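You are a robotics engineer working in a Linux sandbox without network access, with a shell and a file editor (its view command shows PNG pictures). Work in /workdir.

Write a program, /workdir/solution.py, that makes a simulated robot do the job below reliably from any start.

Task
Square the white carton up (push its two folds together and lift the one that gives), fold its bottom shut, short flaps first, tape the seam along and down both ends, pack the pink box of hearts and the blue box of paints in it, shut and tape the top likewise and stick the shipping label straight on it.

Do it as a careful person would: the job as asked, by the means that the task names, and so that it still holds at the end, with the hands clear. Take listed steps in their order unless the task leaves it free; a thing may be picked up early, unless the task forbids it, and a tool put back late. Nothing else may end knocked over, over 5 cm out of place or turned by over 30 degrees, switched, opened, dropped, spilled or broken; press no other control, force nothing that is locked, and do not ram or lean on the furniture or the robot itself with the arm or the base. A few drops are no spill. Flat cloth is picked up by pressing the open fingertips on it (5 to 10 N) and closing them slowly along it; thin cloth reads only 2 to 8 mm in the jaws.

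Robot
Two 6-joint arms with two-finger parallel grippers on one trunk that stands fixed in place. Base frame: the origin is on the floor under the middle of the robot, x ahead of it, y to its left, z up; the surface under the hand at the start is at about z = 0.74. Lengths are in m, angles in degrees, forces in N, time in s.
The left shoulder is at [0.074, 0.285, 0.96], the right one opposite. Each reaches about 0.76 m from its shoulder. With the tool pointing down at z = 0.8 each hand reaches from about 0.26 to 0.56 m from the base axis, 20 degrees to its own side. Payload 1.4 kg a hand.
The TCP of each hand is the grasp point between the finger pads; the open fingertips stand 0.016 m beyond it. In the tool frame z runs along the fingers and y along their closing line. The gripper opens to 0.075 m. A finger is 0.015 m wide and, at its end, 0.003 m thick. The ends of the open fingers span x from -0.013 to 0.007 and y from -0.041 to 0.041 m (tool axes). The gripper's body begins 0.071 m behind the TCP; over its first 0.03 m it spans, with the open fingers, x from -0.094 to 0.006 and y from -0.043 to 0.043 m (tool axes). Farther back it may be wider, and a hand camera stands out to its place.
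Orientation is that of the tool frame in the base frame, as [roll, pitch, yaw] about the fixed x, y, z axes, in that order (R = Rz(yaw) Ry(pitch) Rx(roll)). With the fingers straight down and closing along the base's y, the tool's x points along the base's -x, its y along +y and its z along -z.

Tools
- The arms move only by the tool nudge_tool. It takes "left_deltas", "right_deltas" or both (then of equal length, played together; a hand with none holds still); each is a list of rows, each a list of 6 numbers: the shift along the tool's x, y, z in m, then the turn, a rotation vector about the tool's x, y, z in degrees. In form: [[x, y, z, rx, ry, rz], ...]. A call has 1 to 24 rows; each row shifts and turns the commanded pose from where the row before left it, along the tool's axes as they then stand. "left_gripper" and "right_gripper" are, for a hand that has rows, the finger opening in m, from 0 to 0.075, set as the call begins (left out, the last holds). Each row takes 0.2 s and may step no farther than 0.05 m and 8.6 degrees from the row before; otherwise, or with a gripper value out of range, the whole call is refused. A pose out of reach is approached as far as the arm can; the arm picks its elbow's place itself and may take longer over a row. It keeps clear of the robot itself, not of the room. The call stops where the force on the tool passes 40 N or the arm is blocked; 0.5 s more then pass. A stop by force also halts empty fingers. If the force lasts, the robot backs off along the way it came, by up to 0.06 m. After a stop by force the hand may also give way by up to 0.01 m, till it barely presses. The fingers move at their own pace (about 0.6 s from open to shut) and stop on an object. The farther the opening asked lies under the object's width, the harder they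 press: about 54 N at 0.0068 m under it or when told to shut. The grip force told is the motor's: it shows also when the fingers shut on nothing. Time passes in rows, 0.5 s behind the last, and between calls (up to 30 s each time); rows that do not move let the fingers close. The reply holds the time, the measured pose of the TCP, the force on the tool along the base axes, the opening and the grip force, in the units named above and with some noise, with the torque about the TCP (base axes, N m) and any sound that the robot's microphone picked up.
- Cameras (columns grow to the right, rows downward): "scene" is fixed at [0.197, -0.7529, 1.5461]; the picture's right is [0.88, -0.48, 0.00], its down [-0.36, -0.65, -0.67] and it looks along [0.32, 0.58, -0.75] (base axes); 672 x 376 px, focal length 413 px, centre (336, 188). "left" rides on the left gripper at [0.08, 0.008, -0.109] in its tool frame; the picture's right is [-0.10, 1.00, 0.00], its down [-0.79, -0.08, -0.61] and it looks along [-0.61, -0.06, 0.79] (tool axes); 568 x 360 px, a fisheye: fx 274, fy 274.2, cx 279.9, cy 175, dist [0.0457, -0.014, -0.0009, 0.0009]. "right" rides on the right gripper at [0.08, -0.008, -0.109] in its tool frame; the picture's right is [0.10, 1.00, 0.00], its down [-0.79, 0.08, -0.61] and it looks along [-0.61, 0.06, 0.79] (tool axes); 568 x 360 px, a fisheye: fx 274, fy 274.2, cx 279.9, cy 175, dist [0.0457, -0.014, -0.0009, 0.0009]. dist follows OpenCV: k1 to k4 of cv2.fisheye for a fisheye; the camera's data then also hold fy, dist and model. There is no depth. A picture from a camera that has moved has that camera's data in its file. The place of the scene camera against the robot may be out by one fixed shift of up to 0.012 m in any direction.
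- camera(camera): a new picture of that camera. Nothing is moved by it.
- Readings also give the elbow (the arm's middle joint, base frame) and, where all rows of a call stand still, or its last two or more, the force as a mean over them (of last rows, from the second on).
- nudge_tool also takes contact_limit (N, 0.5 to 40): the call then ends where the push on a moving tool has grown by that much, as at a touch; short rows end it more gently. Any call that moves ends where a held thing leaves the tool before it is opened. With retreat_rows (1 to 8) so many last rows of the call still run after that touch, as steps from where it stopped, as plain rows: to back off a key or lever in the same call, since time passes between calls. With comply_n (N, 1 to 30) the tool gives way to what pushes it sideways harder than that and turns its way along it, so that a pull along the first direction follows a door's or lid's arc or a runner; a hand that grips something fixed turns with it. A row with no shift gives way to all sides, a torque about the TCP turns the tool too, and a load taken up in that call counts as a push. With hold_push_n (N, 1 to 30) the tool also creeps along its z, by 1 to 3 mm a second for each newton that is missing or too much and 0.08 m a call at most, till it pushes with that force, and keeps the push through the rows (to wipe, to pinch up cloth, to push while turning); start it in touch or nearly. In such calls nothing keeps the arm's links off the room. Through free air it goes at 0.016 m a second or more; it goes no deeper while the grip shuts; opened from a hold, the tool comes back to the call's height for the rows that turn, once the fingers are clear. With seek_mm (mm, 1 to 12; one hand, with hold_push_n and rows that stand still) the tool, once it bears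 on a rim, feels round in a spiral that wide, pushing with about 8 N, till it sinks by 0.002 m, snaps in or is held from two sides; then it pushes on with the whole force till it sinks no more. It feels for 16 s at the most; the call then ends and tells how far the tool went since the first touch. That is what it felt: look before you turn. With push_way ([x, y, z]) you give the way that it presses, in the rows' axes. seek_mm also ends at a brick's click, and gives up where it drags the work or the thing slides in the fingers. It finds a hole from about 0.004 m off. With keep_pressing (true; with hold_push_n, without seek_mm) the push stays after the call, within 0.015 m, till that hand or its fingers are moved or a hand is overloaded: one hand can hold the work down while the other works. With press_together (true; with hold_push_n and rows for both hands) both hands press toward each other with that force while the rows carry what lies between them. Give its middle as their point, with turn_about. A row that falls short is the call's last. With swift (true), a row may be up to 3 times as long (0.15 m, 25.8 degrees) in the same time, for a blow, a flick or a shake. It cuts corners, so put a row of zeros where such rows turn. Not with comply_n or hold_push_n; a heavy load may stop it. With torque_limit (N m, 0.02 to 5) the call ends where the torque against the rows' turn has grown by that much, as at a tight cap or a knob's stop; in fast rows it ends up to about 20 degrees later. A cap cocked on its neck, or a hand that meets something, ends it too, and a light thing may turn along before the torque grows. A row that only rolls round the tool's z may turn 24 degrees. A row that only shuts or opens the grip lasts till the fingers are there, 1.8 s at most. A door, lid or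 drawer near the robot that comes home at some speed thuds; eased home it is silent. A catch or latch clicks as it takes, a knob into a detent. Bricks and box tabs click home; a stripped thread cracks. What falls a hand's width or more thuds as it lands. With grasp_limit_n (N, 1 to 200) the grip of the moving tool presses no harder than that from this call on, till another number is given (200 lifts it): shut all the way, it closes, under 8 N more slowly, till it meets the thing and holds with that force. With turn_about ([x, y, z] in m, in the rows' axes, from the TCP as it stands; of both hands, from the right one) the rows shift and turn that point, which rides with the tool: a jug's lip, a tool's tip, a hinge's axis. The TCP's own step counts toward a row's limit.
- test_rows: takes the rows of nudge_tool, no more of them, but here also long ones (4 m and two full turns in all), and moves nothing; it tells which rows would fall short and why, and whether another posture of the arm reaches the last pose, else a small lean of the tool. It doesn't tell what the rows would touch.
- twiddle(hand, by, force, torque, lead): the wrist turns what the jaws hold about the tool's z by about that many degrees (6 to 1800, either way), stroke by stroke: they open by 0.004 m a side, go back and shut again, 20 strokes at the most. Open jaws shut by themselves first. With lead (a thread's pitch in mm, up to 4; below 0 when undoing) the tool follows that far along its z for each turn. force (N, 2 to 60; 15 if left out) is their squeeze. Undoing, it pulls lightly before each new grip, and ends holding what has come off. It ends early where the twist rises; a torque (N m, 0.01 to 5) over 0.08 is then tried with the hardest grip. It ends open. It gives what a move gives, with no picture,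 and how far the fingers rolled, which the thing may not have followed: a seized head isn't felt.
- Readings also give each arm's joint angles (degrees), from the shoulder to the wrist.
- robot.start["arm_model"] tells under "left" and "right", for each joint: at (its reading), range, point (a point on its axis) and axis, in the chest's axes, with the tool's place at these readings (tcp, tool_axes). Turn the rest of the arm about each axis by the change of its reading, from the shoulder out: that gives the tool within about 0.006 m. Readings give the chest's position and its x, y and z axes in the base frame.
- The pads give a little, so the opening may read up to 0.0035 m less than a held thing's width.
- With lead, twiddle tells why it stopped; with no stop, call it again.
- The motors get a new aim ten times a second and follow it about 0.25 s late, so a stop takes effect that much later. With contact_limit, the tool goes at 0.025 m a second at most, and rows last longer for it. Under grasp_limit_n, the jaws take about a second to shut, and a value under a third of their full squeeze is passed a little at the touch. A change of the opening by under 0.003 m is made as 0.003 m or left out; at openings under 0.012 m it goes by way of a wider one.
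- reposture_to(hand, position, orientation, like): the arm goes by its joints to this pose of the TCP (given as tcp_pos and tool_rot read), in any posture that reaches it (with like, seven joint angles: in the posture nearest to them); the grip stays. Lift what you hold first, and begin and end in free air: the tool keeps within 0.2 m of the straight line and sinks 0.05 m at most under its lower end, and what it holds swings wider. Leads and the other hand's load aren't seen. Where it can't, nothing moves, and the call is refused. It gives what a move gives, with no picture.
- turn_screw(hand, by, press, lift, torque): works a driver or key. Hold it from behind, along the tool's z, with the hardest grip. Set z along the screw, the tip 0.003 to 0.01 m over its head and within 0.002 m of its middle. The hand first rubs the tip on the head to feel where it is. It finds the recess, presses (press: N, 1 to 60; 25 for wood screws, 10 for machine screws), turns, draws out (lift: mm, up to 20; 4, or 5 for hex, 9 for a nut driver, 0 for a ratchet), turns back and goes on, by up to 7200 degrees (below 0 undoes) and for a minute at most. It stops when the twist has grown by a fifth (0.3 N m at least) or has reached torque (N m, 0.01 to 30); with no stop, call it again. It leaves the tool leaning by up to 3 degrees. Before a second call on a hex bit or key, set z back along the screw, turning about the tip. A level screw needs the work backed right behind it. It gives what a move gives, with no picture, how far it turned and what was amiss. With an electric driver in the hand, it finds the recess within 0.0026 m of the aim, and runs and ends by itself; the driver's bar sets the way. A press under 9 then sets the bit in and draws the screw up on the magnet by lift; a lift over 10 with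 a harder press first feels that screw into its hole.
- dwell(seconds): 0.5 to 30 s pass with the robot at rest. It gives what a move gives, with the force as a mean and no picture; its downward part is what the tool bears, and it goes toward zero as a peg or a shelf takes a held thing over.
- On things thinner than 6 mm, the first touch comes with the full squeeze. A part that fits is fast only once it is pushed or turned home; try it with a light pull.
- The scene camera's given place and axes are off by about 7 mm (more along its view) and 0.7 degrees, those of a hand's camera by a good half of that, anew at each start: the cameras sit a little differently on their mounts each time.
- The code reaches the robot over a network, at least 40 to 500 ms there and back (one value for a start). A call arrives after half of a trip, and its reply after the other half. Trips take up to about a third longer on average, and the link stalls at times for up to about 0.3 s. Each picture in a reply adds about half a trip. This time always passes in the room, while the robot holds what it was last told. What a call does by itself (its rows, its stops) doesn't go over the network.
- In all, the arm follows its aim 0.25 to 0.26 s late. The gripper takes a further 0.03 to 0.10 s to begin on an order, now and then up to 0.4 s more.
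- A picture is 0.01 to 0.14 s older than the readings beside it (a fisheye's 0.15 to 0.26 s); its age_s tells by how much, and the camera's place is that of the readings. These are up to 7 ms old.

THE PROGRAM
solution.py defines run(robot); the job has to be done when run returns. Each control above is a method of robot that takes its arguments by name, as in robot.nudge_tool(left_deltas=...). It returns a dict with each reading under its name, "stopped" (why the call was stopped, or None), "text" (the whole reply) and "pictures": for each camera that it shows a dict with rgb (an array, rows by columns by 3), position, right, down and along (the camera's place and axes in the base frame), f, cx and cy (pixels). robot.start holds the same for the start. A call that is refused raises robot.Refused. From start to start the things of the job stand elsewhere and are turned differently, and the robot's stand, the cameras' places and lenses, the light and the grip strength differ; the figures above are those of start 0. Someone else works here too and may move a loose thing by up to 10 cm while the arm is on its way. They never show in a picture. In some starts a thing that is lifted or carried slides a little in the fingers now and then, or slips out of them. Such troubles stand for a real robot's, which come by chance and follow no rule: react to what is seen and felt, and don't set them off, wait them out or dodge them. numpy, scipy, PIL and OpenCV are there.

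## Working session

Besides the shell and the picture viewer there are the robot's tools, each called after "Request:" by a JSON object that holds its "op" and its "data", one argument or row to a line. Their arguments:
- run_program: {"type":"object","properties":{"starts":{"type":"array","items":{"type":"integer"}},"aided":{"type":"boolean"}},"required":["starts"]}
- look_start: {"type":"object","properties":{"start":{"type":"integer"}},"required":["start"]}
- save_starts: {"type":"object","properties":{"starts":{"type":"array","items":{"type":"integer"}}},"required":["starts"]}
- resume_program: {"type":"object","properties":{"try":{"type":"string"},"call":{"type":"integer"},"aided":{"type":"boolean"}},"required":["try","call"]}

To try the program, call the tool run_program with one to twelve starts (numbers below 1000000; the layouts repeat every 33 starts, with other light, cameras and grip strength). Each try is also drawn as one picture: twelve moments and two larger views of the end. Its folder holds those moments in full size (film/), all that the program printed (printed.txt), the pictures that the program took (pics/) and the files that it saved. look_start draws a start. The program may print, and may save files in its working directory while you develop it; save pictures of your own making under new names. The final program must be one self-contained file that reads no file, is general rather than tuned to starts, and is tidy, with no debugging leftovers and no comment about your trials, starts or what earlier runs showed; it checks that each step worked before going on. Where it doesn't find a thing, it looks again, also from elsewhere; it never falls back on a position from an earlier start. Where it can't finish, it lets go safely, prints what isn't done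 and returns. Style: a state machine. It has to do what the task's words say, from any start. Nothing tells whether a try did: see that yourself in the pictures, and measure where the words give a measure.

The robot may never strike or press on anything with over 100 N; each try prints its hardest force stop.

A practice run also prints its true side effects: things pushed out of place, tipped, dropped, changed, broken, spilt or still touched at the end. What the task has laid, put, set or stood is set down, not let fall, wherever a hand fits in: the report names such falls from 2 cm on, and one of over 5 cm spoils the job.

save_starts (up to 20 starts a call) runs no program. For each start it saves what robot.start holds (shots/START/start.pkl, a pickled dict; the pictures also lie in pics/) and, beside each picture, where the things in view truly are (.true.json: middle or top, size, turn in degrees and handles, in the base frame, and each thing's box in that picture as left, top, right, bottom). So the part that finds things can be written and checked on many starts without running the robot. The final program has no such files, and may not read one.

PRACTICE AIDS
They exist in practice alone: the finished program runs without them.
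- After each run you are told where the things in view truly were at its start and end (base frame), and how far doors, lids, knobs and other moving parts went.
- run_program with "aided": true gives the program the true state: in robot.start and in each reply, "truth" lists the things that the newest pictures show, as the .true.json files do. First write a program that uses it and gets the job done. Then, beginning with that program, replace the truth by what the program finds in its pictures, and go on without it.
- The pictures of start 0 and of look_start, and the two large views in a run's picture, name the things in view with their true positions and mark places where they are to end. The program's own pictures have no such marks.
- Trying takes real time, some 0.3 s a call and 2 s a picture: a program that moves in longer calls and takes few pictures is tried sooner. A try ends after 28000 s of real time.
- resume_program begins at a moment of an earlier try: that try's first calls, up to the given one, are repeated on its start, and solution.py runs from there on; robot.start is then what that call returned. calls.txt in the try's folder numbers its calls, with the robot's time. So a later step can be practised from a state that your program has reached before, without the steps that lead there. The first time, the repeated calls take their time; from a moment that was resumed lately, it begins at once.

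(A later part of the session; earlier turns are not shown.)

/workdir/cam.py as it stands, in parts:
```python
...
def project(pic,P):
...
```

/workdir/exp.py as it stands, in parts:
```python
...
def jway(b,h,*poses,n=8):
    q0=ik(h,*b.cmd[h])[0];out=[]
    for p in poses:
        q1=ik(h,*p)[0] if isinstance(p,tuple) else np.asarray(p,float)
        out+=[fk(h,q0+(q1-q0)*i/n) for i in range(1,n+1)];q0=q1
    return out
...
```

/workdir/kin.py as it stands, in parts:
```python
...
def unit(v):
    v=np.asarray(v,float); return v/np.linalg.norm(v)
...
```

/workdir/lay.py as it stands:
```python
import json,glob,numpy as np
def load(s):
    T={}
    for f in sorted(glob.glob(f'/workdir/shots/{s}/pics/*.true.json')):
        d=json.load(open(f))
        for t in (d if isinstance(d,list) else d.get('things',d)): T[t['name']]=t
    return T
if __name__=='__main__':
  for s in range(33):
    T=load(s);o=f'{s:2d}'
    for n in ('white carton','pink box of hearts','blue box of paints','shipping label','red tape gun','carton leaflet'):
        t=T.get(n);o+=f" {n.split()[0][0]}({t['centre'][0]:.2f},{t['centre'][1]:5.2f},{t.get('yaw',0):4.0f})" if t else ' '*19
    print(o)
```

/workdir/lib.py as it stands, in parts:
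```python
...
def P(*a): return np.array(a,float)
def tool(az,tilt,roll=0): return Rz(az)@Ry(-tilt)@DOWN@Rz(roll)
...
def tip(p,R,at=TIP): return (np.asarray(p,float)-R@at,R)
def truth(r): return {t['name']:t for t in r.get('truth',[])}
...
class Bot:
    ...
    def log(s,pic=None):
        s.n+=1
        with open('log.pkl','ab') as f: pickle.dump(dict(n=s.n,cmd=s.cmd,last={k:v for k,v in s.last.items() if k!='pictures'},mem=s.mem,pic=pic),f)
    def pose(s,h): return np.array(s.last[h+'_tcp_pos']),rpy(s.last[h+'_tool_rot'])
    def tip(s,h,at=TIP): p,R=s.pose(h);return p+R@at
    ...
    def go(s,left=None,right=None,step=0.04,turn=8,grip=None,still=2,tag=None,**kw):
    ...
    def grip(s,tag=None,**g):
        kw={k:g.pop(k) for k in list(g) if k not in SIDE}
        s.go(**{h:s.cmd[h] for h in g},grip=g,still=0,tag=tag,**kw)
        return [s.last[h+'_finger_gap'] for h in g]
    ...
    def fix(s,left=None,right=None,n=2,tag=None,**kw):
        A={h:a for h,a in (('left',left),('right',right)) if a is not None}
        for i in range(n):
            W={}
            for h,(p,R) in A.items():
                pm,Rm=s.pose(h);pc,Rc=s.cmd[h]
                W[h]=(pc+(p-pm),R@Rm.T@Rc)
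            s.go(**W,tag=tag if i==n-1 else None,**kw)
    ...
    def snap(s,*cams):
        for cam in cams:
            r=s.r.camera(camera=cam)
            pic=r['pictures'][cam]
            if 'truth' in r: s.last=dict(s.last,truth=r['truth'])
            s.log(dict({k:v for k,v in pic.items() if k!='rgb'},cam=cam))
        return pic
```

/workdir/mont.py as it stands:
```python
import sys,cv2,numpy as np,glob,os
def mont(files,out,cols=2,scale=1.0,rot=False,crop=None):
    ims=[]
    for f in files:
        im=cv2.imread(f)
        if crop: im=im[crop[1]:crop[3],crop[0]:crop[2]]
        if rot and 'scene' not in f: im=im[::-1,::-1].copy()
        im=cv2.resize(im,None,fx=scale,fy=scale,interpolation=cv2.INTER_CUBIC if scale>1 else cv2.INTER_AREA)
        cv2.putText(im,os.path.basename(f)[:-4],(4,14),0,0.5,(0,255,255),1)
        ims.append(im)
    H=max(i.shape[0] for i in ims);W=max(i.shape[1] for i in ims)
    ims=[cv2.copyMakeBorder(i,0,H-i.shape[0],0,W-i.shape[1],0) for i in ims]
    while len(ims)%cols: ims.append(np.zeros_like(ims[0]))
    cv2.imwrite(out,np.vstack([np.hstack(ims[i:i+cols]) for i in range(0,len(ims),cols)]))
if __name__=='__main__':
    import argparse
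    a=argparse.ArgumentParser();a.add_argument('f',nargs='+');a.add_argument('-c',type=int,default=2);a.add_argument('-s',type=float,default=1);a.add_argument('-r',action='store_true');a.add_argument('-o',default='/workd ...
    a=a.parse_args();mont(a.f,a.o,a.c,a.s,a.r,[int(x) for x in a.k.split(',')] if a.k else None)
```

```bash
cd /workdir; cat runs/025_start18/printed.txt | cut -c1-200; cat runs/020_start18/printed.txt | cut -c1-200
```

```text
#39 pre r[ 0.401 -0.118  0.962] F[0.1 1.  0.4] BW=98 Bb=-4 |[0.4, -0.083, 0.865] y2 t90
#40 0 r[ 0.393 -0.088  0.965] F[ 0.6  0.6 -1.6] BW=98 Bb=-4 |[0.4, -0.083, 0.865] y2 t90
#41 15 r[ 0.394 -0.079  0.965] F[ 0.8  2.1 -2.6] BW=109 Bb=-4 |[0.374, -0.077, 0.865] y2 t91
#42 30 r[ 0.396 -0.067  0.961] F[ 0.7  2.7 -3.2] BW=120 Bb=-4 |[0.351, -0.067, 0.865] y2 t91
#43 45 r[ 0.399 -0.055  0.958] F[ 1.   3.5 -4.6] BW=127 Bb=-4 |[0.335, -0.056, 0.864] y2 t91
#44 60 r[ 0.403 -0.045  0.951] F[ 1.1  3.6 -4.9] BW=134 Bb=-4 |[0.323, -0.047, 0.864] y2 t91
#45 75 r[ 0.403 -0.042  0.937] F[ 1.   3.8 -5.1] BW=136 Bb=-4 |[0.318, -0.042, 0.864] y2 t91
#46 90 r[ 0.403 -0.039  0.924] F[ 1.   3.8 -4.9] BW=138 Bb=-4 |[0.316, -0.04, 0.864] y2 t91
#47 rel r[ 0.403 -0.102  0.955] F[-1.  -1.6  3.7] BW=113 Bb=-4 |[0.367, -0.073, 0.866] y2 t91
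#48 90 r[ 0.403 -0.037  0.924] F[ 1.   3.  -3.6] BW=139 Bb=-4 Fb=2 |[0.314, -0.038, 0.864] y2 t91
#49 105 r[ 0.4   -0.039  0.909] F[ 0.9  2.2 -5.6] BW=141 Bb=-3 Fb=4 |[0.311, -0.034, 0.864] y2 t92
#50 120 r[ 0.401 -0.041  0.905] F[ 1.7  2.6 -5.6] BW=141 Bb=-3 Fb=4 |[0.31, -0.033, 0.863] y2 t92
#51 135 r[ 0.402 -0.045  0.897] F[ 1.5  1.7 -4.2] BW=142 Bb=-3 Fb=4 |[0.309, -0.031, 0.863] y2 t91
#52 150 r[ 0.403 -0.056  0.886] F[ 1.2  1.4 -3.5] BW=141 Bb=-3 Fb=3 |[0.311, -0.033, 0.863] y2 t91
#55 rel r[ 0.398 -0.085  0.953] F[-1.2 -2.5  5.7] BW=113 Bb=-2 Fb=2 Bt=-2 |[0.367, -0.072, 0.868] y2 t92
#39 pre r[ 0.284 -0.025  0.959] F[ 0.  -0.   1.4] BW=98 Bb=-4 Ft=2 |[0.4, -0.083, 0.865] y2 t90
#40 15 r[ 0.311 -0.025  0.96 ] F[ 0.6 -0.6  1. ] BW=86 Bb=-5 Lb=3 |[0.433, -0.082, 0.865] y3 t90
   >> ['right hand out of reach, approached as far as the arm can: row 1 (row 1: the arm would meet the other arm; short by 0.006 m and 0.0 degrees)']
#41 30 r[ 0.311 -0.025  0.96 ] F[ 1.6 -0.9 -0. ] BW=86 Bb=-5 Lb=3 |[0.433, -0.082, 0.865] y3 t90
   >> ['right hand out of reach, approached as far as the arm can: row 1 (row 1: the arm would meet the other arm; short by 0.007 m and 0.0 degrees)']
#42 45 r[ 0.312 -0.025  0.96 ] F[ 2.9 -0.6 -2.9] BW=86 Bb=-5 Lb=3 |[0.433, -0.082, 0.865] y3 t90
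   >> ['right hand out of reach, approached as far as the arm can: row 1 (row 1: the arm would meet the other arm; short by 0.006 m and 0.0 degrees)']
#43 60 r[ 0.312 -0.025  0.961] F[ 4.5  0.2 -7.8] BW=86 Bb=-5 Lb=3 |[0.433, -0.082, 0.865] y3 t90
   >> ['right hand out of reach, approached as far as the arm can: row 1 (row 1: the arm would meet the other arm; short by 0.007 m and 0.0 degrees)']
#44 75 r[ 0.312 -0.025  0.961] F[  6.1   1.4 -13.7] BW=86 Bb=-5 Lb=3 |[0.433, -0.082, 0.865] y3 t90
#45 90 r[ 0.316 -0.024  0.96 ] F[  7.3   2.8 -19.8] BW=84 Bb=-5 Lb=5 |[0.436, -0.082, 0.865] y3 t90
#46 105 r[ 0.316 -0.024  0.948] F[  7.3   2.9 -20.2] BW=84 Bb=-5 Lb=10 |[0.436, -0.082, 0.865] y3 t90
#47 120 r[ 0.311 -0.027  0.935] F[  7.1   3.  -20. ] BW=84 Bb=-5 Lb=12 |[0.436, -0.081, 0.864] y3 t90
#48 135 r[ 0.309 -0.026  0.923] F[  6.7   3.3 -20.9] BW=78 Bb=-6 Lb=8 |[0.453, -0.077, 0.864] y3 t90
#49 150 r[ 0.31  -0.025  0.922] F[  6.8   4.4 -25.6] BW=78 Bb=-6 Lb=7 |[0.453, -0.077, 0.864] y3 t90
   >> ['right hand out of reach, approached as far as the arm can: row 5 (row 5: the arm would meet the other arm; short by 0.007 m and 0.0 degrees)']
#52 rel r[ 0.317 -0.024  0.956] F[-5.5 -9.7 33.1] BW=81 Bb=-5 Lb=2 |[0.446, -0.079, 0.865] y3 t90
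   >> ['right hand out of reach, approached as far as the arm can: row 1 (row 1: the arm would meet the other arm; short by 0.037 m and 5.0 degrees)']
#53 pre r[ 0.316 -0.025  0.956] F[17.2 -0.6  7.1] BW=82 Bb=-5 Lb=2 |[0.444, -0.079, 0.864] y3 t90
#54 15 r[ 0.282 -0.026  0.958] F[19.8  1.4  8.4] BW=92 Bb=-5 Lb=2 |[0.419, -0.082, 0.864] y3 t90
#55 30 r[ 0.275 -0.019  0.965] F[21.2  2.3  1.1] BW=93 Bb=-5 Lb=2 |[0.416, -0.082, 0.864] y3 t90
#56 45 r[ 0.26  -0.023  0.96 ] F[22.4  3.4  1.3] BW=94 Bb=-5 Lb=2 |[0.414, -0.082, 0.864] y3 t90
#57 60 r[ 0.25  -0.024  0.954] F[23.   4.1 -0. ] BW=94 Bb=-5 Lb=2 |[0.412, -0.082, 0.864] y3 t90
#58 75 r[ 0.242 -0.025  0.946] F[23.4  4.5 -1.3] BW=95 Bb=-5 Lb=2 |[0.411, -0.082, 0.864] y3 t90
#59 90 r[ 0.238 -0.026  0.936] F[23.6  4.6 -1.3] BW=95 Bb=-5 Lb=2 |[0.411, -0.082, 0.864] y3 t90
#60 105 r[ 0.234 -0.029  0.925] F[23.5  4.6  0.1] BW=95 Bb=-5 Lb=2 |[0.411, -0.082, 0.864] y3 t90
#61 120 r[ 0.233 -0.03   0.913] F[23.3  4.   2.8] BW=95 Bb=-5 Lb=2 |[0.411, -0.082, 0.864] y3 t90
#62 135 r[ 0.235 -0.03   0.905] F[22.9  3.   6.9] BW=95 Bb=-5 Lb=2 |[0.411, -0.082, 0.864] y3 t90
#63 150 r[ 0.243 -0.031  0.9  ] F[22.2  2.2  6.7] BW=95 Bb=-5 |[0.411, -0.082, 0.864] y3 t90
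#64 rel r[ 0.229 -0.031  1.021] F[ 25.    7.3 -16.7] BW=95 Bb=-5 |[0.411, -0.082, 0.864] y3 t90
```

View /workdir/runs/026_start18/film.png

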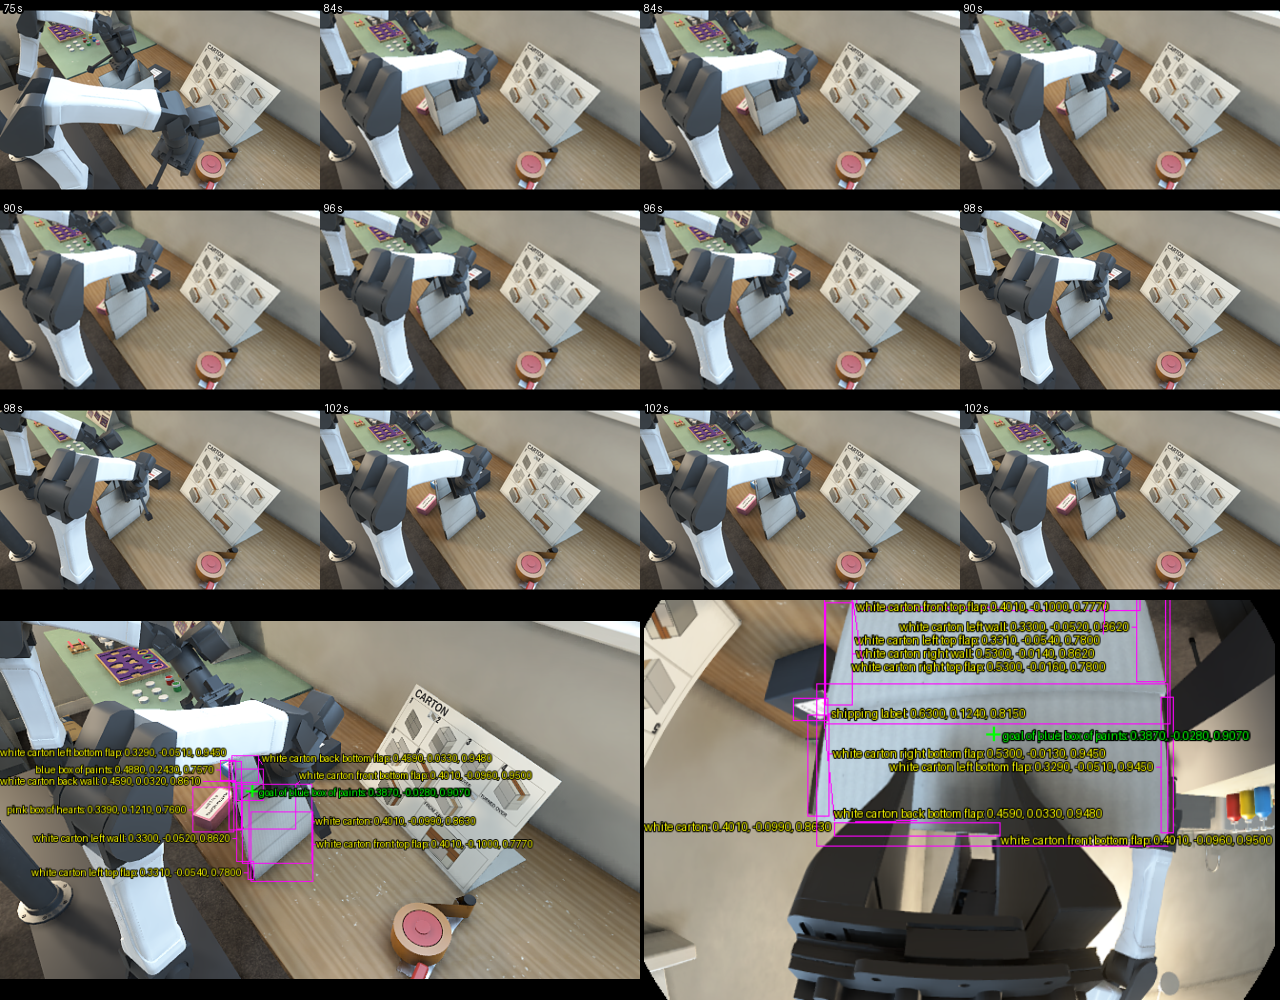

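```bash
cd /workdir; python3 -c "
import pickle,json
f=open('runs/019_start18/log.pkl','rb')
while True:
    e=pickle.load(f)
    if e['n']==37: break
for t in e['last']['truth']: print(t)
print({k:v for k,v in e['last'].items() if k not in('truth','text')})
"; python3 -c "
import json,glob
for f in sorted(glob.glob('/workdir/shots/18/pics/*scene.true.json')):
    d=json.load(open(f))
    for t in (d if isinstance(d,list) else d.get('things',d)): print(t)
"
```

```text
{'name': 'white carton', 'centre': [0.4, -0.083, 0.866], 'size': [0.2, 0.101, 0.004], 'yaw': 2.0, 'tilt': 91, 'foot_top_z': [0.811, 0.92]}
{'name': 'pink box of hearts', 'centre': [0.339, 0.121, 0.76], 'size': [0.055, 0.115, 0.04], 'yaw': 117.0, 'tilt': 0, 'foot_top_z': [0.74, 0.78]}
{'name': 'white carton inside', 'top': [0.396, -0.011, 0.91], 'size': [0.188, 0.128], 'yaw': 2.0}
{'name': 'shipping label', 'centre': [0.63, 0.124, 0.815], 'size': [0.06, 0.1, 0.0], 'yaw': -79.0, 'tilt': 0, 'foot_top_z': [0.815, 0.816]}
{'name': 'white carton back bottom flap', 'centre': [0.411, 0.063, 0.951], 'handles': [[0.442, 0.066, 0.98]], 'moves': 'turns', 'axis': [1.0, 0.03, 0.04], 'pivot': [0.413, 0.06, 0.916], 'now': -4.1, 'shut_open': [90.0, 0.0]}
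{'name': 'white carton back wall', 'centre': [0.415, 0.06, 0.865], 'moves': 'turns', 'axis': [-0.04, 0.01, 1.0], 'pivot': [0.515, 0.061, 0.869], 'now': 98.0, 'shut_open': [90.0, 0.0]}
{'name': 'white carton right bottom flap', 'centre': [0.505, -0.008, 0.952], 'handles': [[0.501, -0.03, 0.979]], 'moves': 'turns', 'axis': [-0.11, -0.99, 0.0], 'pivot': [0.507, -0.008, 0.916], 'now': 1.1, 'shut_open': [90.0, 0.0]}
{'name': 'white carton left bottom flap', 'centre': [0.302, -0.014, 0.944], 'handles': [[0.304, 0.009, 0.971]], 'moves': 'turns', 'axis': [0.11, 0.99, 0.0], 'pivot': [0.304, -0.014, 0.908], 'now': 0.0, 'shut_open': [90.0, 0.0]}
{'name': 'white carton right wall', 'centre': [0.509, -0.008, 0.869], 'moves': 'turns', 'axis': [-0.04, 0.01, 1.0], 'pivot': [0.5, -0.078, 0.87], 'now': 82.0, 'shut_open': [90.0, 0.0]}
{'name': 'white carton front bottom flap', 'centre': [0.396, -0.082, 0.952], 'handles': [[0.363, -0.082, 0.978]], 'moves': 'turns', 'axis': [-1.0, -0.03, -0.04], 'pivot': [0.398, -0.083, 0.916], 'now': 1.1, 'shut_open': [90.0, 0.0]}
{'name': 'white carton left wall', 'centre': [0.306, -0.014, 0.861], 'moves': 'turns', 'axis': [-0.04, 0.01, 1.0], 'pivot': [0.315, 0.055, 0.861], 'now': 82.0, 'shut_open': [90.0, 0.0]}
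{'name': 'white carton back top flap', 'centre': [0.418, 0.06, 0.779], 'handles': [[0.419, 0.06, 0.752]], 'moves': 'turns', 'axis': [-1.0, -0.03, -0.04], 'pivot': [0.417, 0.06, 0.815], 'now': -0.6, 'shut_open': [90.0, 0.0]}
{'name': 'white carton right top flap', 'centre': [0.512, -0.009, 0.787], 'handles': [[0.513, -0.01, 0.76]], 'moves': 'turns', 'axis': [0.11, 0.99, 0.0], 'pivot': [0.511, -0.009, 0.823], 'now': -0.0, 'shut_open': [90.0, 0.0]}
{'name': 'white carton left top flap', 'centre': [0.31, -0.015, 0.779], 'handles': [[0.311, -0.015, 0.752]], 'moves': 'turns', 'axis': [-0.11, -0.99, 0.0], 'pivot': [0.307, -0.015, 0.815], 'now': 1.3, 'shut_open': [90.0, 0.0]}
{'name': 'white carton front top flap', 'centre': [0.403, -0.083, 0.779], 'handles': [[0.404, -0.082, 0.752]], 'moves': 'turns', 'axis': [1.0, 0.03, 0.04], 'pivot': [0.402, -0.083, 0.815], 'now': 1.5, 'shut_open': [90.0, 0.0]}
{'name': 'red tape gun', 'centre': [0.455, -0.464, 0.769], 'size': [0.307, 0.125, 0.058], 'yaw': 21.0, 'tilt': 0, 'foot_top_z': [0.74, 0.798], 'handles': [[0.373, -0.513, 0.769]]}
{'stopped': None, 'time_s': 76.3, 'left_tcp_pos': [0.4135, 0.0668, 0.9285], 'left_tool_rot': [-176.6, 13.8, 179.6], 'left_contact_force': [2.8, -1.5, 7.9], 'left_mean force': [3.16, -1.19, 7.48], 'left_ft_torque': [0.21, 0.49, -0.05], 'left_finger_gap': 0.0026, 'left_gripper_force': 57.8, 'left_joint angles': [32.1, 29.9, 0.0, 77.6, 58.9, 94.3, 30.7], 'left_elbow': [0.188, 0.2199, 1.1891], 'right_tcp_pos': [0.301, -0.42, 0.9559], 'right_tool_rot': [179.3, 14.6, -159.7], 'right_contact_force': [1.8, -1.0, 0.0], 'right_mean force': [1.68, -1.37, 0.81], 'right_ft_torque': [0.03, -0.01, 0.03], 'right_finger_gap': 0.0602, 'right_gripper_force': 0.0, 'right_joint angles': [-26.7, -2.7, 0.0, 111.6, 61.5, 78.9, -46.1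], 'right_elbow': [0.067, -0.303, 1.2241], "left joints allow a turn about the tool's z of": [150.0, -80.0], 'chest position': [-0.0001, 0.0001, 0.96], 'chest axes': [[1.0, 0.0, 0.0001], [0.0, 1.0, 0.0], [-0.0001, 0.0, 1.0]]}
{'name': 'white carton', 'centre': [0.378, -0.111, 0.742], 'size': [0.2, 0.101, 0.004], 'yaw': -94.0, 'tilt': 0, 'foot_top_z': [0.74, 0.743]}
{'name': 'pink box of hearts', 'centre': [0.339, 0.121, 0.76], 'size': [0.055, 0.115, 0.04], 'yaw': 117.0, 'tilt': 0, 'foot_top_z': [0.74, 0.78], 'box': [202, 174, 245, 221]}
{'name': 'white carton inside', 'top': [0.334, -0.108, 0.813], 'size': [0.188, 0.128], 'yaw': -94.0}
{'name': 'blue box of paints', 'centre': [0.488, 0.243, 0.757], 'size': [0.048, 0.12, 0.035], 'yaw': -82.0, 'tilt': 0, 'foot_top_z': [0.74, 0.775]}
{'name': 'shipping label', 'centre': [0.629, 0.124, 0.815], 'size': [0.06, 0.1, 0.0], 'yaw': -79.0, 'tilt': 0, 'foot_top_z': [0.814, 0.816], 'box': [301, 121, 340, 148]}
{'name': 'white carton front bottom flap', 'centre': [0.292, -0.105, 0.742], 'handles': [[0.267, -0.071, 0.742]], 'moves': 'turns', 'axis': [0.06, 1.0, 0.0], 'pivot': [0.328, -0.108, 0.742], 'now': 0.0, 'shut_open': [90.0, 0.0], 'box': [225, 248, 281, 315]}
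{'name': 'white carton left bottom flap', 'centre': [0.298, -0.076, 0.748], 'handles': [[0.269, -0.096, 0.749]], 'moves': 'turns', 'axis': [-0.06, -1.0, 0.03], 'pivot': [0.334, -0.078, 0.748], 'now': 0.0, 'shut_open': [90.0, 0.0], 'box': [226, 233, 282, 289]}
{'name': 'white carton back bottom flap', 'centre': [0.283, -0.245, 0.751], 'handles': [[0.254, -0.275, 0.751]], 'moves': 'turns', 'axis': [-0.06, -1.0, 0.0], 'pivot': [0.319, -0.247, 0.751], 'now': 0.0, 'shut_open': [90.0, 0.0], 'box': [252, 275, 334, 372]}
{'name': 'white carton left wall', 'centre': [0.38, -0.081, 0.748], 'moves': 'turns', 'axis': [-1.0, 0.06, 0.0], 'pivot': [0.376, -0.151, 0.749], 'now': 2.0, 'shut_open': [90.0, 0.0], 'box': [254, 215, 320, 273]}
{'name': 'white carton back wall', 'centre': [0.37, -0.25, 0.751], 'moves': 'turns', 'axis': [-1.0, 0.06, 0.0], 'pivot': [0.363, -0.35, 0.749], 'now': 178.0, 'shut_open': [90.0, 0.0], 'box': [281, 252, 380, 351]}
{'name': 'white carton right bottom flap', 'centre': [0.285, -0.275, 0.744], 'handles': [[0.26, -0.251, 0.743]], 'moves': 'turns', 'axis': [0.06, 1.0, -0.03], 'pivot': [0.321, -0.277, 0.744], 'now': -0.0, 'shut_open': [90.0, 0.0], 'box': [303, 350, 335, 372]}
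{'name': 'white carton right wall', 'centre': [0.368, -0.281, 0.744], 'moves': 'turns', 'axis': [-1.0, 0.06, 0.0], 'pivot': [0.372, -0.211, 0.743], 'now': 2.0, 'shut_open': [90.0, 0.0], 'box': [338, 323, 378, 351]}
{'name': 'white carton left top flap', 'centre': [0.463, -0.086, 0.748], 'handles': [[0.49, -0.088, 0.748]], 'moves': 'turns', 'axis': [0.06, 1.0, -0.03], 'pivot': [0.427, -0.084, 0.748], 'now': 0.0, 'shut_open': [90.0, 0.0], 'box': [290, 203, 346, 252]}
{'name': 'white carton front top flap', 'centre': [0.465, -0.116, 0.742], 'handles': [[0.492, -0.118, 0.742]], 'moves': 'turns', 'axis': [-0.06, -1.0, 0.0], 'pivot': [0.429, -0.114, 0.742], 'now': 0.0, 'shut_open': [90.0, 0.0], 'box': [316, 204, 347, 252]}
{'name': 'white carton back top flap', 'centre': [0.456, -0.256, 0.751], 'handles': [[0.483, -0.258, 0.751]], 'moves': 'turns', 'axis': [0.06, 1.0, 0.0], 'pivot': [0.42, -0.254, 0.751], 'now': 0.0, 'shut_open': [90.0, 0.0], 'box': [323, 238, 406, 320]}
{'name': 'red tape gun', 'centre': [0.455, -0.464, 0.769], 'size': [0.307, 0.125, 0.058], 'yaw': 21.0, 'tilt': 0, 'foot_top_z': [0.74, 0.798], 'handles': [[0.373, -0.513, 0.769]], 'box': [410, 287, 500, 376]}
```

```bash
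cd /workdir; cat > solution.py <<'EOF'
import sys; sys.path.insert(0,'/workdir')
from exp import *
def run(robot):
    b=Bot(robot,('019_start18',37))
    b.grip(left=0.04)
    p,R=b.cmd['left']
    b.go(left=[(p+R@P(0,0,-0.08)+[0.01,0,0],R),(P(0.33,0.25,1.0),tool(0,15,0)),],tag='away')
    T=truth(b.last)['white carton right bottom flap'];h=P(*T['pivot']);ax=unit(T['axis'])
    R0=tool(np.degrees(np.arctan2(-ax[1],-ax[0])),35)
    def at(a,r):
        Q=rv(ax*np.radians(a));return tip(h+Q@P(0,0,r),Q@R0)
    b.go(right=jway(b,'right',at(20,0.10)),grip={'right':0.05},tag='pre')
    b.fix(right=at(5,0.05),n=2,tag='pre')
    b.grip(right=0.0,tag='pinch')
    for a in (15,30,45,60,75,90):
        b.go(right=at(a,0.048),step=0.01,turn=5,tag=a)
    b.snap('right','scene')
    b.grip(right=0.05,tag='open')
    b.go(right=[at(90,0.10),at(40,0.12)],tag='rel')
    b.snap('right','scene')
EOF
python3 -c "
from exp import *
h=P(0.507,-0.008,0.912);ax=unit([-0.11,-0.99,0])
for tl in (20,35,45):
  R0=tool(np.degrees(np.arctan2(-ax[1],-ax[0])),tl)
  for a,r in ((20,.1),(5,.05),(45,.05),(90,.05),(90,.1),(40,.12)):
    Q=rv(ax*np.radians(a));print(tl,a,r,ik('right',*tip(h+Q@P(0,0,r),Q@R0)))
"
```

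```text
20 20 0.1 (array([ 38.78  ,  33.9924,  54.4623,  63.5645,  89.2207, -48.2473]), np.float64(16.102856600917036))
20 5 0.05 (array([ 32.5461,  60.8729,  13.7608,  88.8004,  77.5955, -50.1831]), np.float64(-6.247973980163635))
20 45 0.05 (array([ 45.7813,  19.3762, 102.5996,  12.4492, 108.3291, -53.9877]), np.float64(64.0123241448045))
20 90 0.05 (array([ 54.4291,  44.05  , 130.1929, -84.2429, 130.7693, -90.    ]), np.float64(3.7571221466680953))
20 90 0.1 (array([ 61.7975,  42.4268, 135.6672, -88.094 , 138.1377, -90.    ]), np.float64(-0.0940188883170947))
20 40 0.12 (array([ 49.3146,  13.6243,  93.4839,  32.0093, 107.8035, -48.3714]), np.float64(55.990673267431234))
35 20 0.1 (array([ 33.7838,  22.4744,  75.963 ,  44.3817,  75.0465, -51.1851]), np.float64(37.0820849656634))
35 5 0.05 (array([ 28.0381,  41.785 ,  51.8968,  61.1873,  64.3371, -51.3864]), np.float64(14.155083097465242))
35 45 0.05 (array([ 40.2102,  13.1682, 115.0929,  -2.851 ,  91.4927, -59.1015]), np.float64(58.89852481304405))
35 90 0.05 (array([ 48.5031,  41.6609, 138.5628, -90.2237, 109.8433, -90.    ]), np.float64(-2.223651583588392))
35 90 0.1 (array([ 56.2693,  40.2849, 144.854 , -95.1389, 117.6095, -90.    ]), np.float64(-7.13891036216971))
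35 40 0.12 (array([ 43.8608,   4.9973, 107.9325,  15.9689,  92.143 , -53.9168]), np.float64(64.0831916004162))
45 20 0.1 (array([ 30.1659,  17.7228,  86.6787,  32.8097,  64.8814, -51.8721]), np.float64(50.48918704874303))
45 5 0.05 (array([ 24.9776,  34.8892,  67.4837,  46.8105,  55.107 , -50.8539]), np.float64(27.835376585645804))
45 45 0.05 (array([ 35.784 ,  11.5445, 121.1346, -12.0696,  79.1006, -61.1186]), np.float64(53.86535154135454))
45 90 0.05 (array([ 43.2385,  40.8746, 141.9057, -92.7802,  94.5786, -90.    ]), np.float64(-4.780247582873301))
45 90 0.1 (array([ 50.9154,  39.6601, 148.9947, -98.6547, 102.2556, -90.    ]), np.float64(-10.654715261909885))
45 40 0.12 (array([ 39.4194,   1.5854, 115.5524,   6.1919,  80.3458, -56.1727]), np.float64(59.447593716868084))
```

```bash
cd /workdir; sed -i 's/for a in (15,30,45,60,75,90)/for a in (15,30,45,60,75,85)/; s/\[at(90,0.10),at(40,0.12)\]/[at(78,0.075),at(65,0.11),at(40,0.12)]/' solution.py
```

```text
(no output)
```

Request:
{"op": "resume_program", "data": {
  "try": "019_start18",
  "call": 37,
  "aided": true
}}

```text
start 18: the program ran to its end; ended at 105 s after 18 calls; force stops 0; side effects: none; picture: runs/027_start18/film.png
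truly, at the start (base frame, m): white carton middle [0.378, -0.111, 0.742], turned -94.0 degrees; pink box of hearts middle [0.339, 0.121, 0.76], turned 117.0 degrees; white carton inside top [0.334, -0.108, 0.813], turned -94.0 degrees; blue box of paints middle [0.488, 0.243, 0.757], turned -82.0 degrees; shipping label middle [0.629, 0.124, 0.815], turned -79.0 degrees; white carton front bottom flap middle [0.292, -0.105, 0.742], turned to 0.0 degrees (shut 90.0, open 0.0); white carton left bottom flap middle [0.298, -0.076, 0.748], turned to 0.0 degrees (shut 90.0, open 0.0); white carton back bottom flap middle [0.283, -0.245, 0.751], turned to 0.0 degrees (shut 90.0, open 0.0); white carton left wall middle [0.38, -0.081, 0.748], turned to 2.0 degrees (shut 90.0, open 0.0); white carton back wall middle [0.37, -0.25, 0.751], turned to 178.0 degrees (shut 90.0, open 0.0); white carton right bottom flap middle [0.285, -0.275, 0.744], turned to -0.0 degrees (shut 90.0, open 0.0); white carton right wall middle [0.368, -0.281, 0.744], turned to 2.0 degrees (shut 90.0, open 0.0); white carton left top flap middle [0.463, -0.086, 0.748], turned to 0.0 degrees (shut 90.0, open 0.0); white carton front top flap middle [0.465, -0.116, 0.742], turned to 0.0 degrees (shut 90.0, open 0.0); white carton back top flap middle [0.456, -0.256, 0.751], turned to 0.0 degrees (shut 90.0, open 0.0); red tape gun middle [0.455, -0.464, 0.769], turned 21.0 degrees
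truly, at the end (base frame, m): white carton middle [0.359, -0.047, 0.861], turned 1.0 degrees; pink box of hearts middle [0.331, 0.164, 0.76], turned 104.0 degrees; white carton inside top [0.357, 0.024, 0.906], turned 1.0 degrees; blue box of paints middle [0.488, 0.243, 0.757], turned -82.0 degrees; shipping label middle [0.63, 0.124, 0.815], turned -79.0 degrees; white carton right bottom flap middle [0.446, 0.028, 0.938], turned to 32.5 degrees (shut 90.0, open 0.0); white carton front bottom flap middle [0.359, -0.048, 0.948], turned to -1.3 degrees (shut 90.0, open 0.0); white carton back bottom flap middle [0.368, 0.098, 0.948], turned to -2.5 degrees (shut 90.0, open 0.0); white carton right wall middle [0.465, 0.027, 0.861], turned to 84.8 degrees (shut 90.0, open 0.0); white carton left bottom flap middle [0.261, 0.022, 0.944], turned to -0.3 degrees (shut 90.0, open 0.0); white carton back wall middle [0.368, 0.096, 0.861], turned to 95.2 degrees (shut 90.0, open 0.0); white carton left wall middle [0.262, 0.022, 0.861], turned to 84.8 degrees (shut 90.0, open 0.0); white carton right top flap middle [0.465, 0.027, 0.779], turned to 0.0 degrees (shut 90.0, open 0.0); white carton front top flap middle [0.359, -0.05, 0.775], turned to -5.4 degrees (shut 90.0, open 0.0); white carton back top flap middle [0.368, 0.095, 0.775], turned to 1.2 degrees (shut 90.0, open 0.0); white carton left top flap middle [0.244, 0.024, 0.784], turned to -30.3 degrees (shut 90.0, open 0.0)
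truly, parts that move: white carton front bottom flap turns from 90 (shut) to 0 (open) degrees: 0 at the start, -11.3 to 1.5 on the way, -1.3 at the end; white carton left bottom flap turns from 90 (shut) to 0 (open) degrees: 0 at the start, -0.3 to 0 on the way, -0.3 at the end; white carton back bottom flap turns from 90 (shut) to 0 (open) degrees: 0 at the start, -13.9 to 0 on the way, -2.5 at the end; white carton left wall turns from 90 (shut) to 0 (open) degrees: 2 at the start, 2 to 84.8 on the way, 84.8 at the end; white carton back wall turns from 90 (shut) to 0 (open) degrees: 178 at the start, 95.2 to 178 on the way, 95.2 at the end; white carton right bottom flap turns from 90 (shut) to 0 (open) degrees: -0 at the start, -0 to 61.5 on the way, 32.5 at the end; white carton right wall turns from 90 (shut) to 0 (open) degrees: 2 at the start, 2 to 84.8 on the way, 84.8 at the end; white carton left top flap turns from 90 (shut) to 0 (open) degrees: 0 at the start, -65.2 to 1.3 on the way, -30.3 at the end
#39 away l[0.341 0.251 0.987] F[ 0.4 -0.5 -2.3] BW=98 |[0.401, -0.061, 0.861] y4 t90
#40 pre r[0.468 0.015 1.   ] F[0.5 0.6 0.1] BW=106 Fb=2 |[0.403, -0.045, 0.861] y13 t90
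#42 pre r[0.506 0.02  0.955] F[-0.6 -0.   0.4] BW=106 Fb=2 |[0.403, -0.045, 0.861] y13 t90
#43 pinch r[0.504 0.02  0.955] F[-0.4 -0.1  0.5] BW=107 Rb=5 |[0.405, -0.044, 0.862] y12 t90
#44 15 r[0.495 0.019 0.954] F[ 2.1  1.4 -2.8] BW=107 Rb=13 |[0.402, -0.046, 0.861] y12 t90
#45 30 r[0.484 0.02  0.949] F[ 1.3  0.5 -0.5] BW=106 Bb=-6 Rb=28 |[0.402, -0.045, 0.861] y12 t90
#46 45 r[0.475 0.022 0.943] F[-2.  -1.6  3.2] BW=106 Bb=-12 Rb=43 |[0.402, -0.045, 0.862] y12 t90
#47 60 r[0.467 0.021 0.941] F[-3.3 -1.9  3.9] BW=102 Bb=-14 Fb=-3 Rb=56 Bt=4 |[0.403, -0.039, 0.865] y8 t90
   >> ['the right wrist leant on something, up to 18 N']
#48 75 r[0.466 0.031 0.972] F[ 2.5  0.9 -2. ] BW=98 Bb=-10 Fb=-11 Rb=61 Ft=-8 Lt=-28 |[0.423, -0.016, 0.885] y4 t88
   >> ['the right wrist leant on something, up to 12 N']
#49 85 r[0.462 0.031 0.989] F[ 1.4  0.4 -5.5] BW=98 Bb=-10 Fb=-11 Rb=61 Ft=-11 Lt=-64 |[0.443, -0.011, 0.894] y2 t86
   >> ['the right wrist leant on something, up to 6 N']
#52 open r[0.462 0.029 0.988] F[ 2.   0.9 -5.9] BW=96 Bb=-3 Fb=-8 Rb=43 Ft=-12 Lt=-65 |[0.444, -0.012, 0.894] y1 t85
#53 rel r[0.43  0.023 1.   ] F[ 0.3  0.4 -1.6] BW=95 Bb=-2 Rb=32 Ft=-5 Lt=-30 |[0.359, -0.047, 0.861] y1 t90
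```

```bash
cd /workdir
ls v; ls runs; ls runs/021_start18/pics runs/024_start18/pics
```

```text
a.png
b.png
m.png
m0.png
m1.png
m2.png
m3.png
n.png
s0_left.png
s0_right.png
s0_scene.png
s1_left.png
s1_right.png
s1_scene.png
s2_left.png
s2_right.png
s2_scene.png
s3_left.png
s3_right.png
s3_scene.png
003_start0
004_start0
005_start1
006_start19
007_start18
008_start18
009_start18
010_start18
011_start18
012_start18
013_start18
014_start18
015_start18
016_start18
017_start18
018_start18
019_start18
020_start18
021_start18
022_start18
023_start18
024_start18
025_start18
026_start18
027_start18
runs/021_start18/pics:
000_left.json
000_left.png
000_right.json
000_right.png
000_scene.json
000_scene.png
009_right.json
009_right.png
013_right.json
013_right.png
015_right.json
015_right.png
016_scene.json
016_scene.png
020_right.json
020_right.png
021_scene.json
021_scene.png
022_left.json
022_left.png
024_scene.json
024_scene.png
025_left.json
025_left.png

runs/024_start18/pics:
079_scene.json
079_scene.png
086_scene.json
086_scene.png
088_scene.json
088_scene.png
093_scene.json
093_scene.png
095_scene.json
095_scene.png
097_scene.json
097_scene.png
```

```bash
cd /workdir; python3 mont.py runs/021_start18/pics/020_right.png runs/021_start18/pics/025_left.png runs/021_start18/pics/024_scene.png runs/021_start18/pics/022_left.png -c 2 -s 1.2; python3 - <<'EOF'
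import pickle,cv2,numpy as np
from cam import *
from lay import load
# top views of the gun from several starts' right cameras
out=[]
for s in range(33):
    T=load(s);g=T['red tape gun'];st=pickle.load(open(f'shots/{s}/start.pkl','rb'))
    for cn in ('right','scene'):
        pic=st['pictures'][cn];c=np.array(g['centre']);a=np.radians(g['yaw'])
        gx=np.array([np.cos(a),np.sin(a),0]);gy=np.array([-np.sin(a),np.cos(a),0])
        X,Y=np.meshgrid(np.arange(-0.18,0.18,0.0007),np.arange(0.1,-0.1,-0.0007))
        uv=project(pic,c+X[...,None]*gx+Y[...,None]*gy+[0,0,0.015]).astype(np.float32)
        ok=((uv[...,0]>0)&(uv[...,0]<pic['rgb'].shape[1])&(uv[...,1]>0)&(uv[...,1]<pic['rgb'].shape[0])).mean()
        im=cv2.remap(pic['rgb'],uv[...,0],uv[...,1],cv2.INTER_CUBIC)[...,::-1].copy()
        cv2.putText(im,f'{s}{cn}',(4,14),0,0.5,(0,255,255),1)
        if ok>0.97: out.append((np.linalg.norm(c-pic['position']),im))
out.sort(key=lambda a:a[0]);ims=[o[1] for o in out[:6]]
cv2.imwrite('v/a.png',np.vstack([np.hstack(ims[i:i+2]) for i in (0,2,4)]))
EOF
```

```text
Traceback (most recent call last):
  File "<stdin>", line 7, in <module>
KeyError: 'red tape gun'
```

View /workdir/v/m.png

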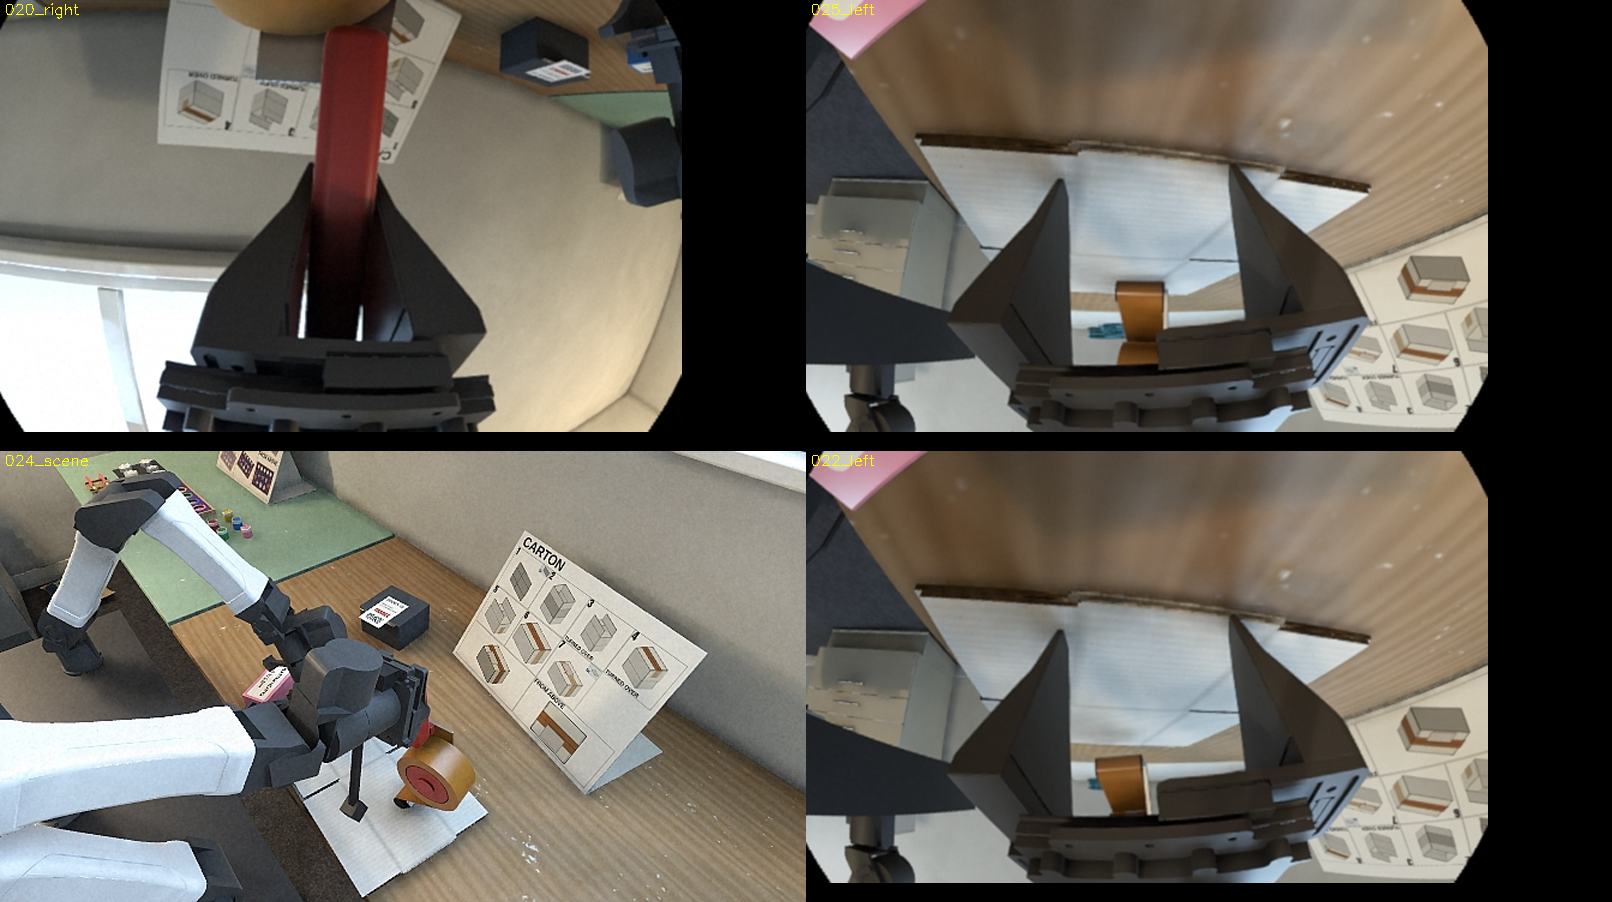

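View /workdir/v/a.png

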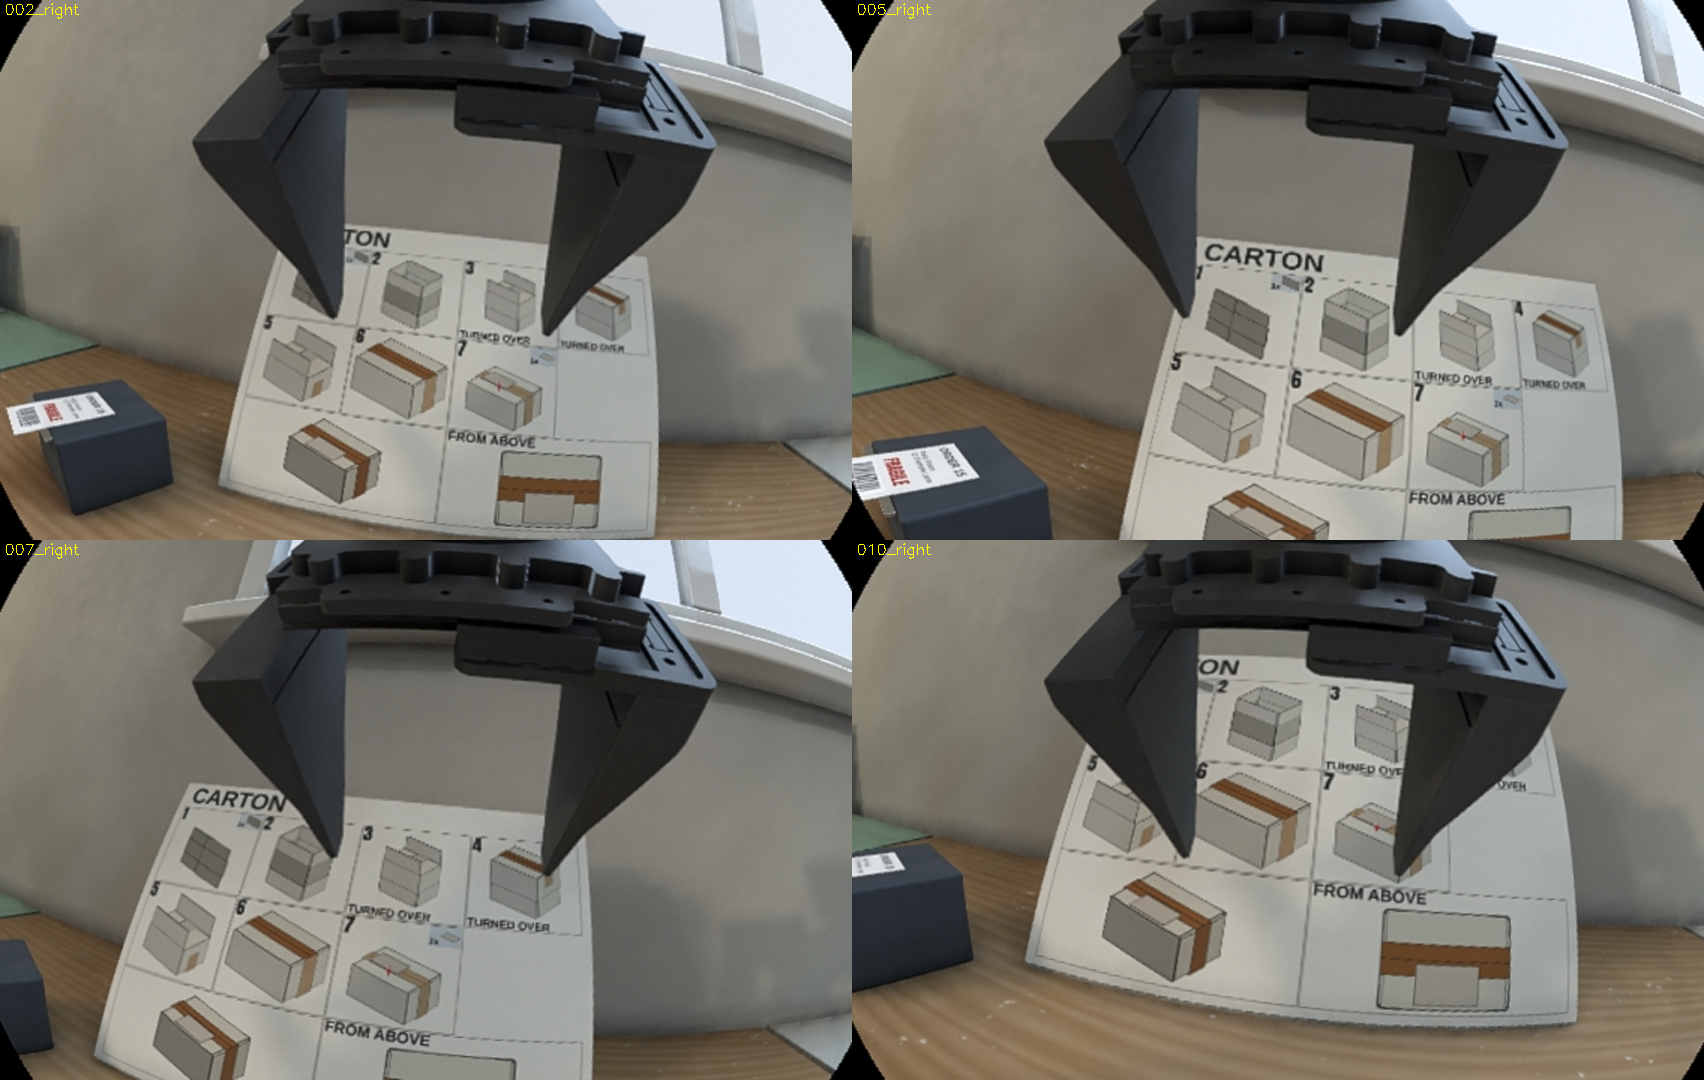

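```bash
cd /workdir; cp v/a.png v/leaflet.png; python3 - <<'EOF'
import pickle,cv2,numpy as np
from cam import *
from lay import load
out=[]
for s in range(33):
    T=load(s);g=T.get('red tape gun');st=pickle.load(open(f'shots/{s}/start.pkl','rb'))
    if not g: continue
    for cn in ('right','scene'):
        pic=st['pictures'][cn];c=np.array(g['centre']);a=np.radians(g['yaw'])
        gx=np.array([np.cos(a),np.sin(a),0]);gy=np.array([-np.sin(a),np.cos(a),0])
        X,Y=np.meshgrid(np.arange(-0.18,0.18,0.0006),np.arange(0.09,-0.09,-0.0006))
        uv=project(pic,c+X[...,None]*gx+Y[...,None]*gy+[0,0,0.025]).astype(np.float32)
        ok=((uv[...,0]>0)&(uv[...,0]<pic['rgb'].shape[1])&(uv[...,1]>0)&(uv[...,1]<pic['rgb'].shape[0])).mean()
        im=cv2.remap(pic['rgb'],uv[...,0],uv[...,1],cv2.INTER_CUBIC)[...,::-1].copy()
        cv2.putText(im,f'{s}{cn}',(4,14),0,0.5,(0,255,255),1)
        if ok>0.9: out.append((np.linalg.norm(c-pic['position']),im))
out.sort(key=lambda a:a[0]);ims=[o[1] for o in out[:4]]
cv2.imwrite('v/a.png',np.vstack([np.hstack(ims[i:i+2]) for i in (0,2)]))
EOF
python3 mont.py runs/021_start18/pics/009_right.png runs/021_start18/pics/013_right.png runs/021_start18/pics/015_right.png runs/021_start18/pics/016_scene.png -c 2 -s 1; ls runs/00[3-6]*/pics/*.png | head -50
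```

```text
runs/003_start0/pics/000_left.png
runs/003_start0/pics/000_right.png
runs/003_start0/pics/000_scene.png
runs/003_start0/pics/002_right.png
runs/004_start0/pics/000_left.png
runs/004_start0/pics/000_right.png
runs/004_start0/pics/000_scene.png
runs/004_start0/pics/002_right.png
runs/004_start0/pics/003_scene.png
runs/004_start0/pics/005_right.png
runs/004_start0/pics/007_right.png
runs/004_start0/pics/010_right.png
runs/004_start0/pics/013_right.png
runs/004_start0/pics/016_right.png
runs/004_start0/pics/018_right.png
runs/004_start0/pics/021_right.png
runs/004_start0/pics/025_right.png
runs/004_start0/pics/027_left.png
runs/004_start0/pics/029_left.png
runs/004_start0/pics/030_scene.png
runs/005_start1/pics/000_left.png
runs/005_start1/pics/000_right.png
runs/005_start1/pics/000_scene.png
runs/005_start1/pics/002_right.png
runs/005_start1/pics/004_right.png
runs/005_start1/pics/008_right.png
runs/005_start1/pics/011_right.png
runs/005_start1/pics/015_right.png
runs/005_start1/pics/017_right.png
runs/005_start1/pics/019_right.png
runs/005_start1/pics/022_right.png
runs/005_start1/pics/023_scene.png
runs/006_start19/pics/000_left.png
runs/006_start19/pics/000_right.png
runs/006_start19/pics/000_scene.png
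```

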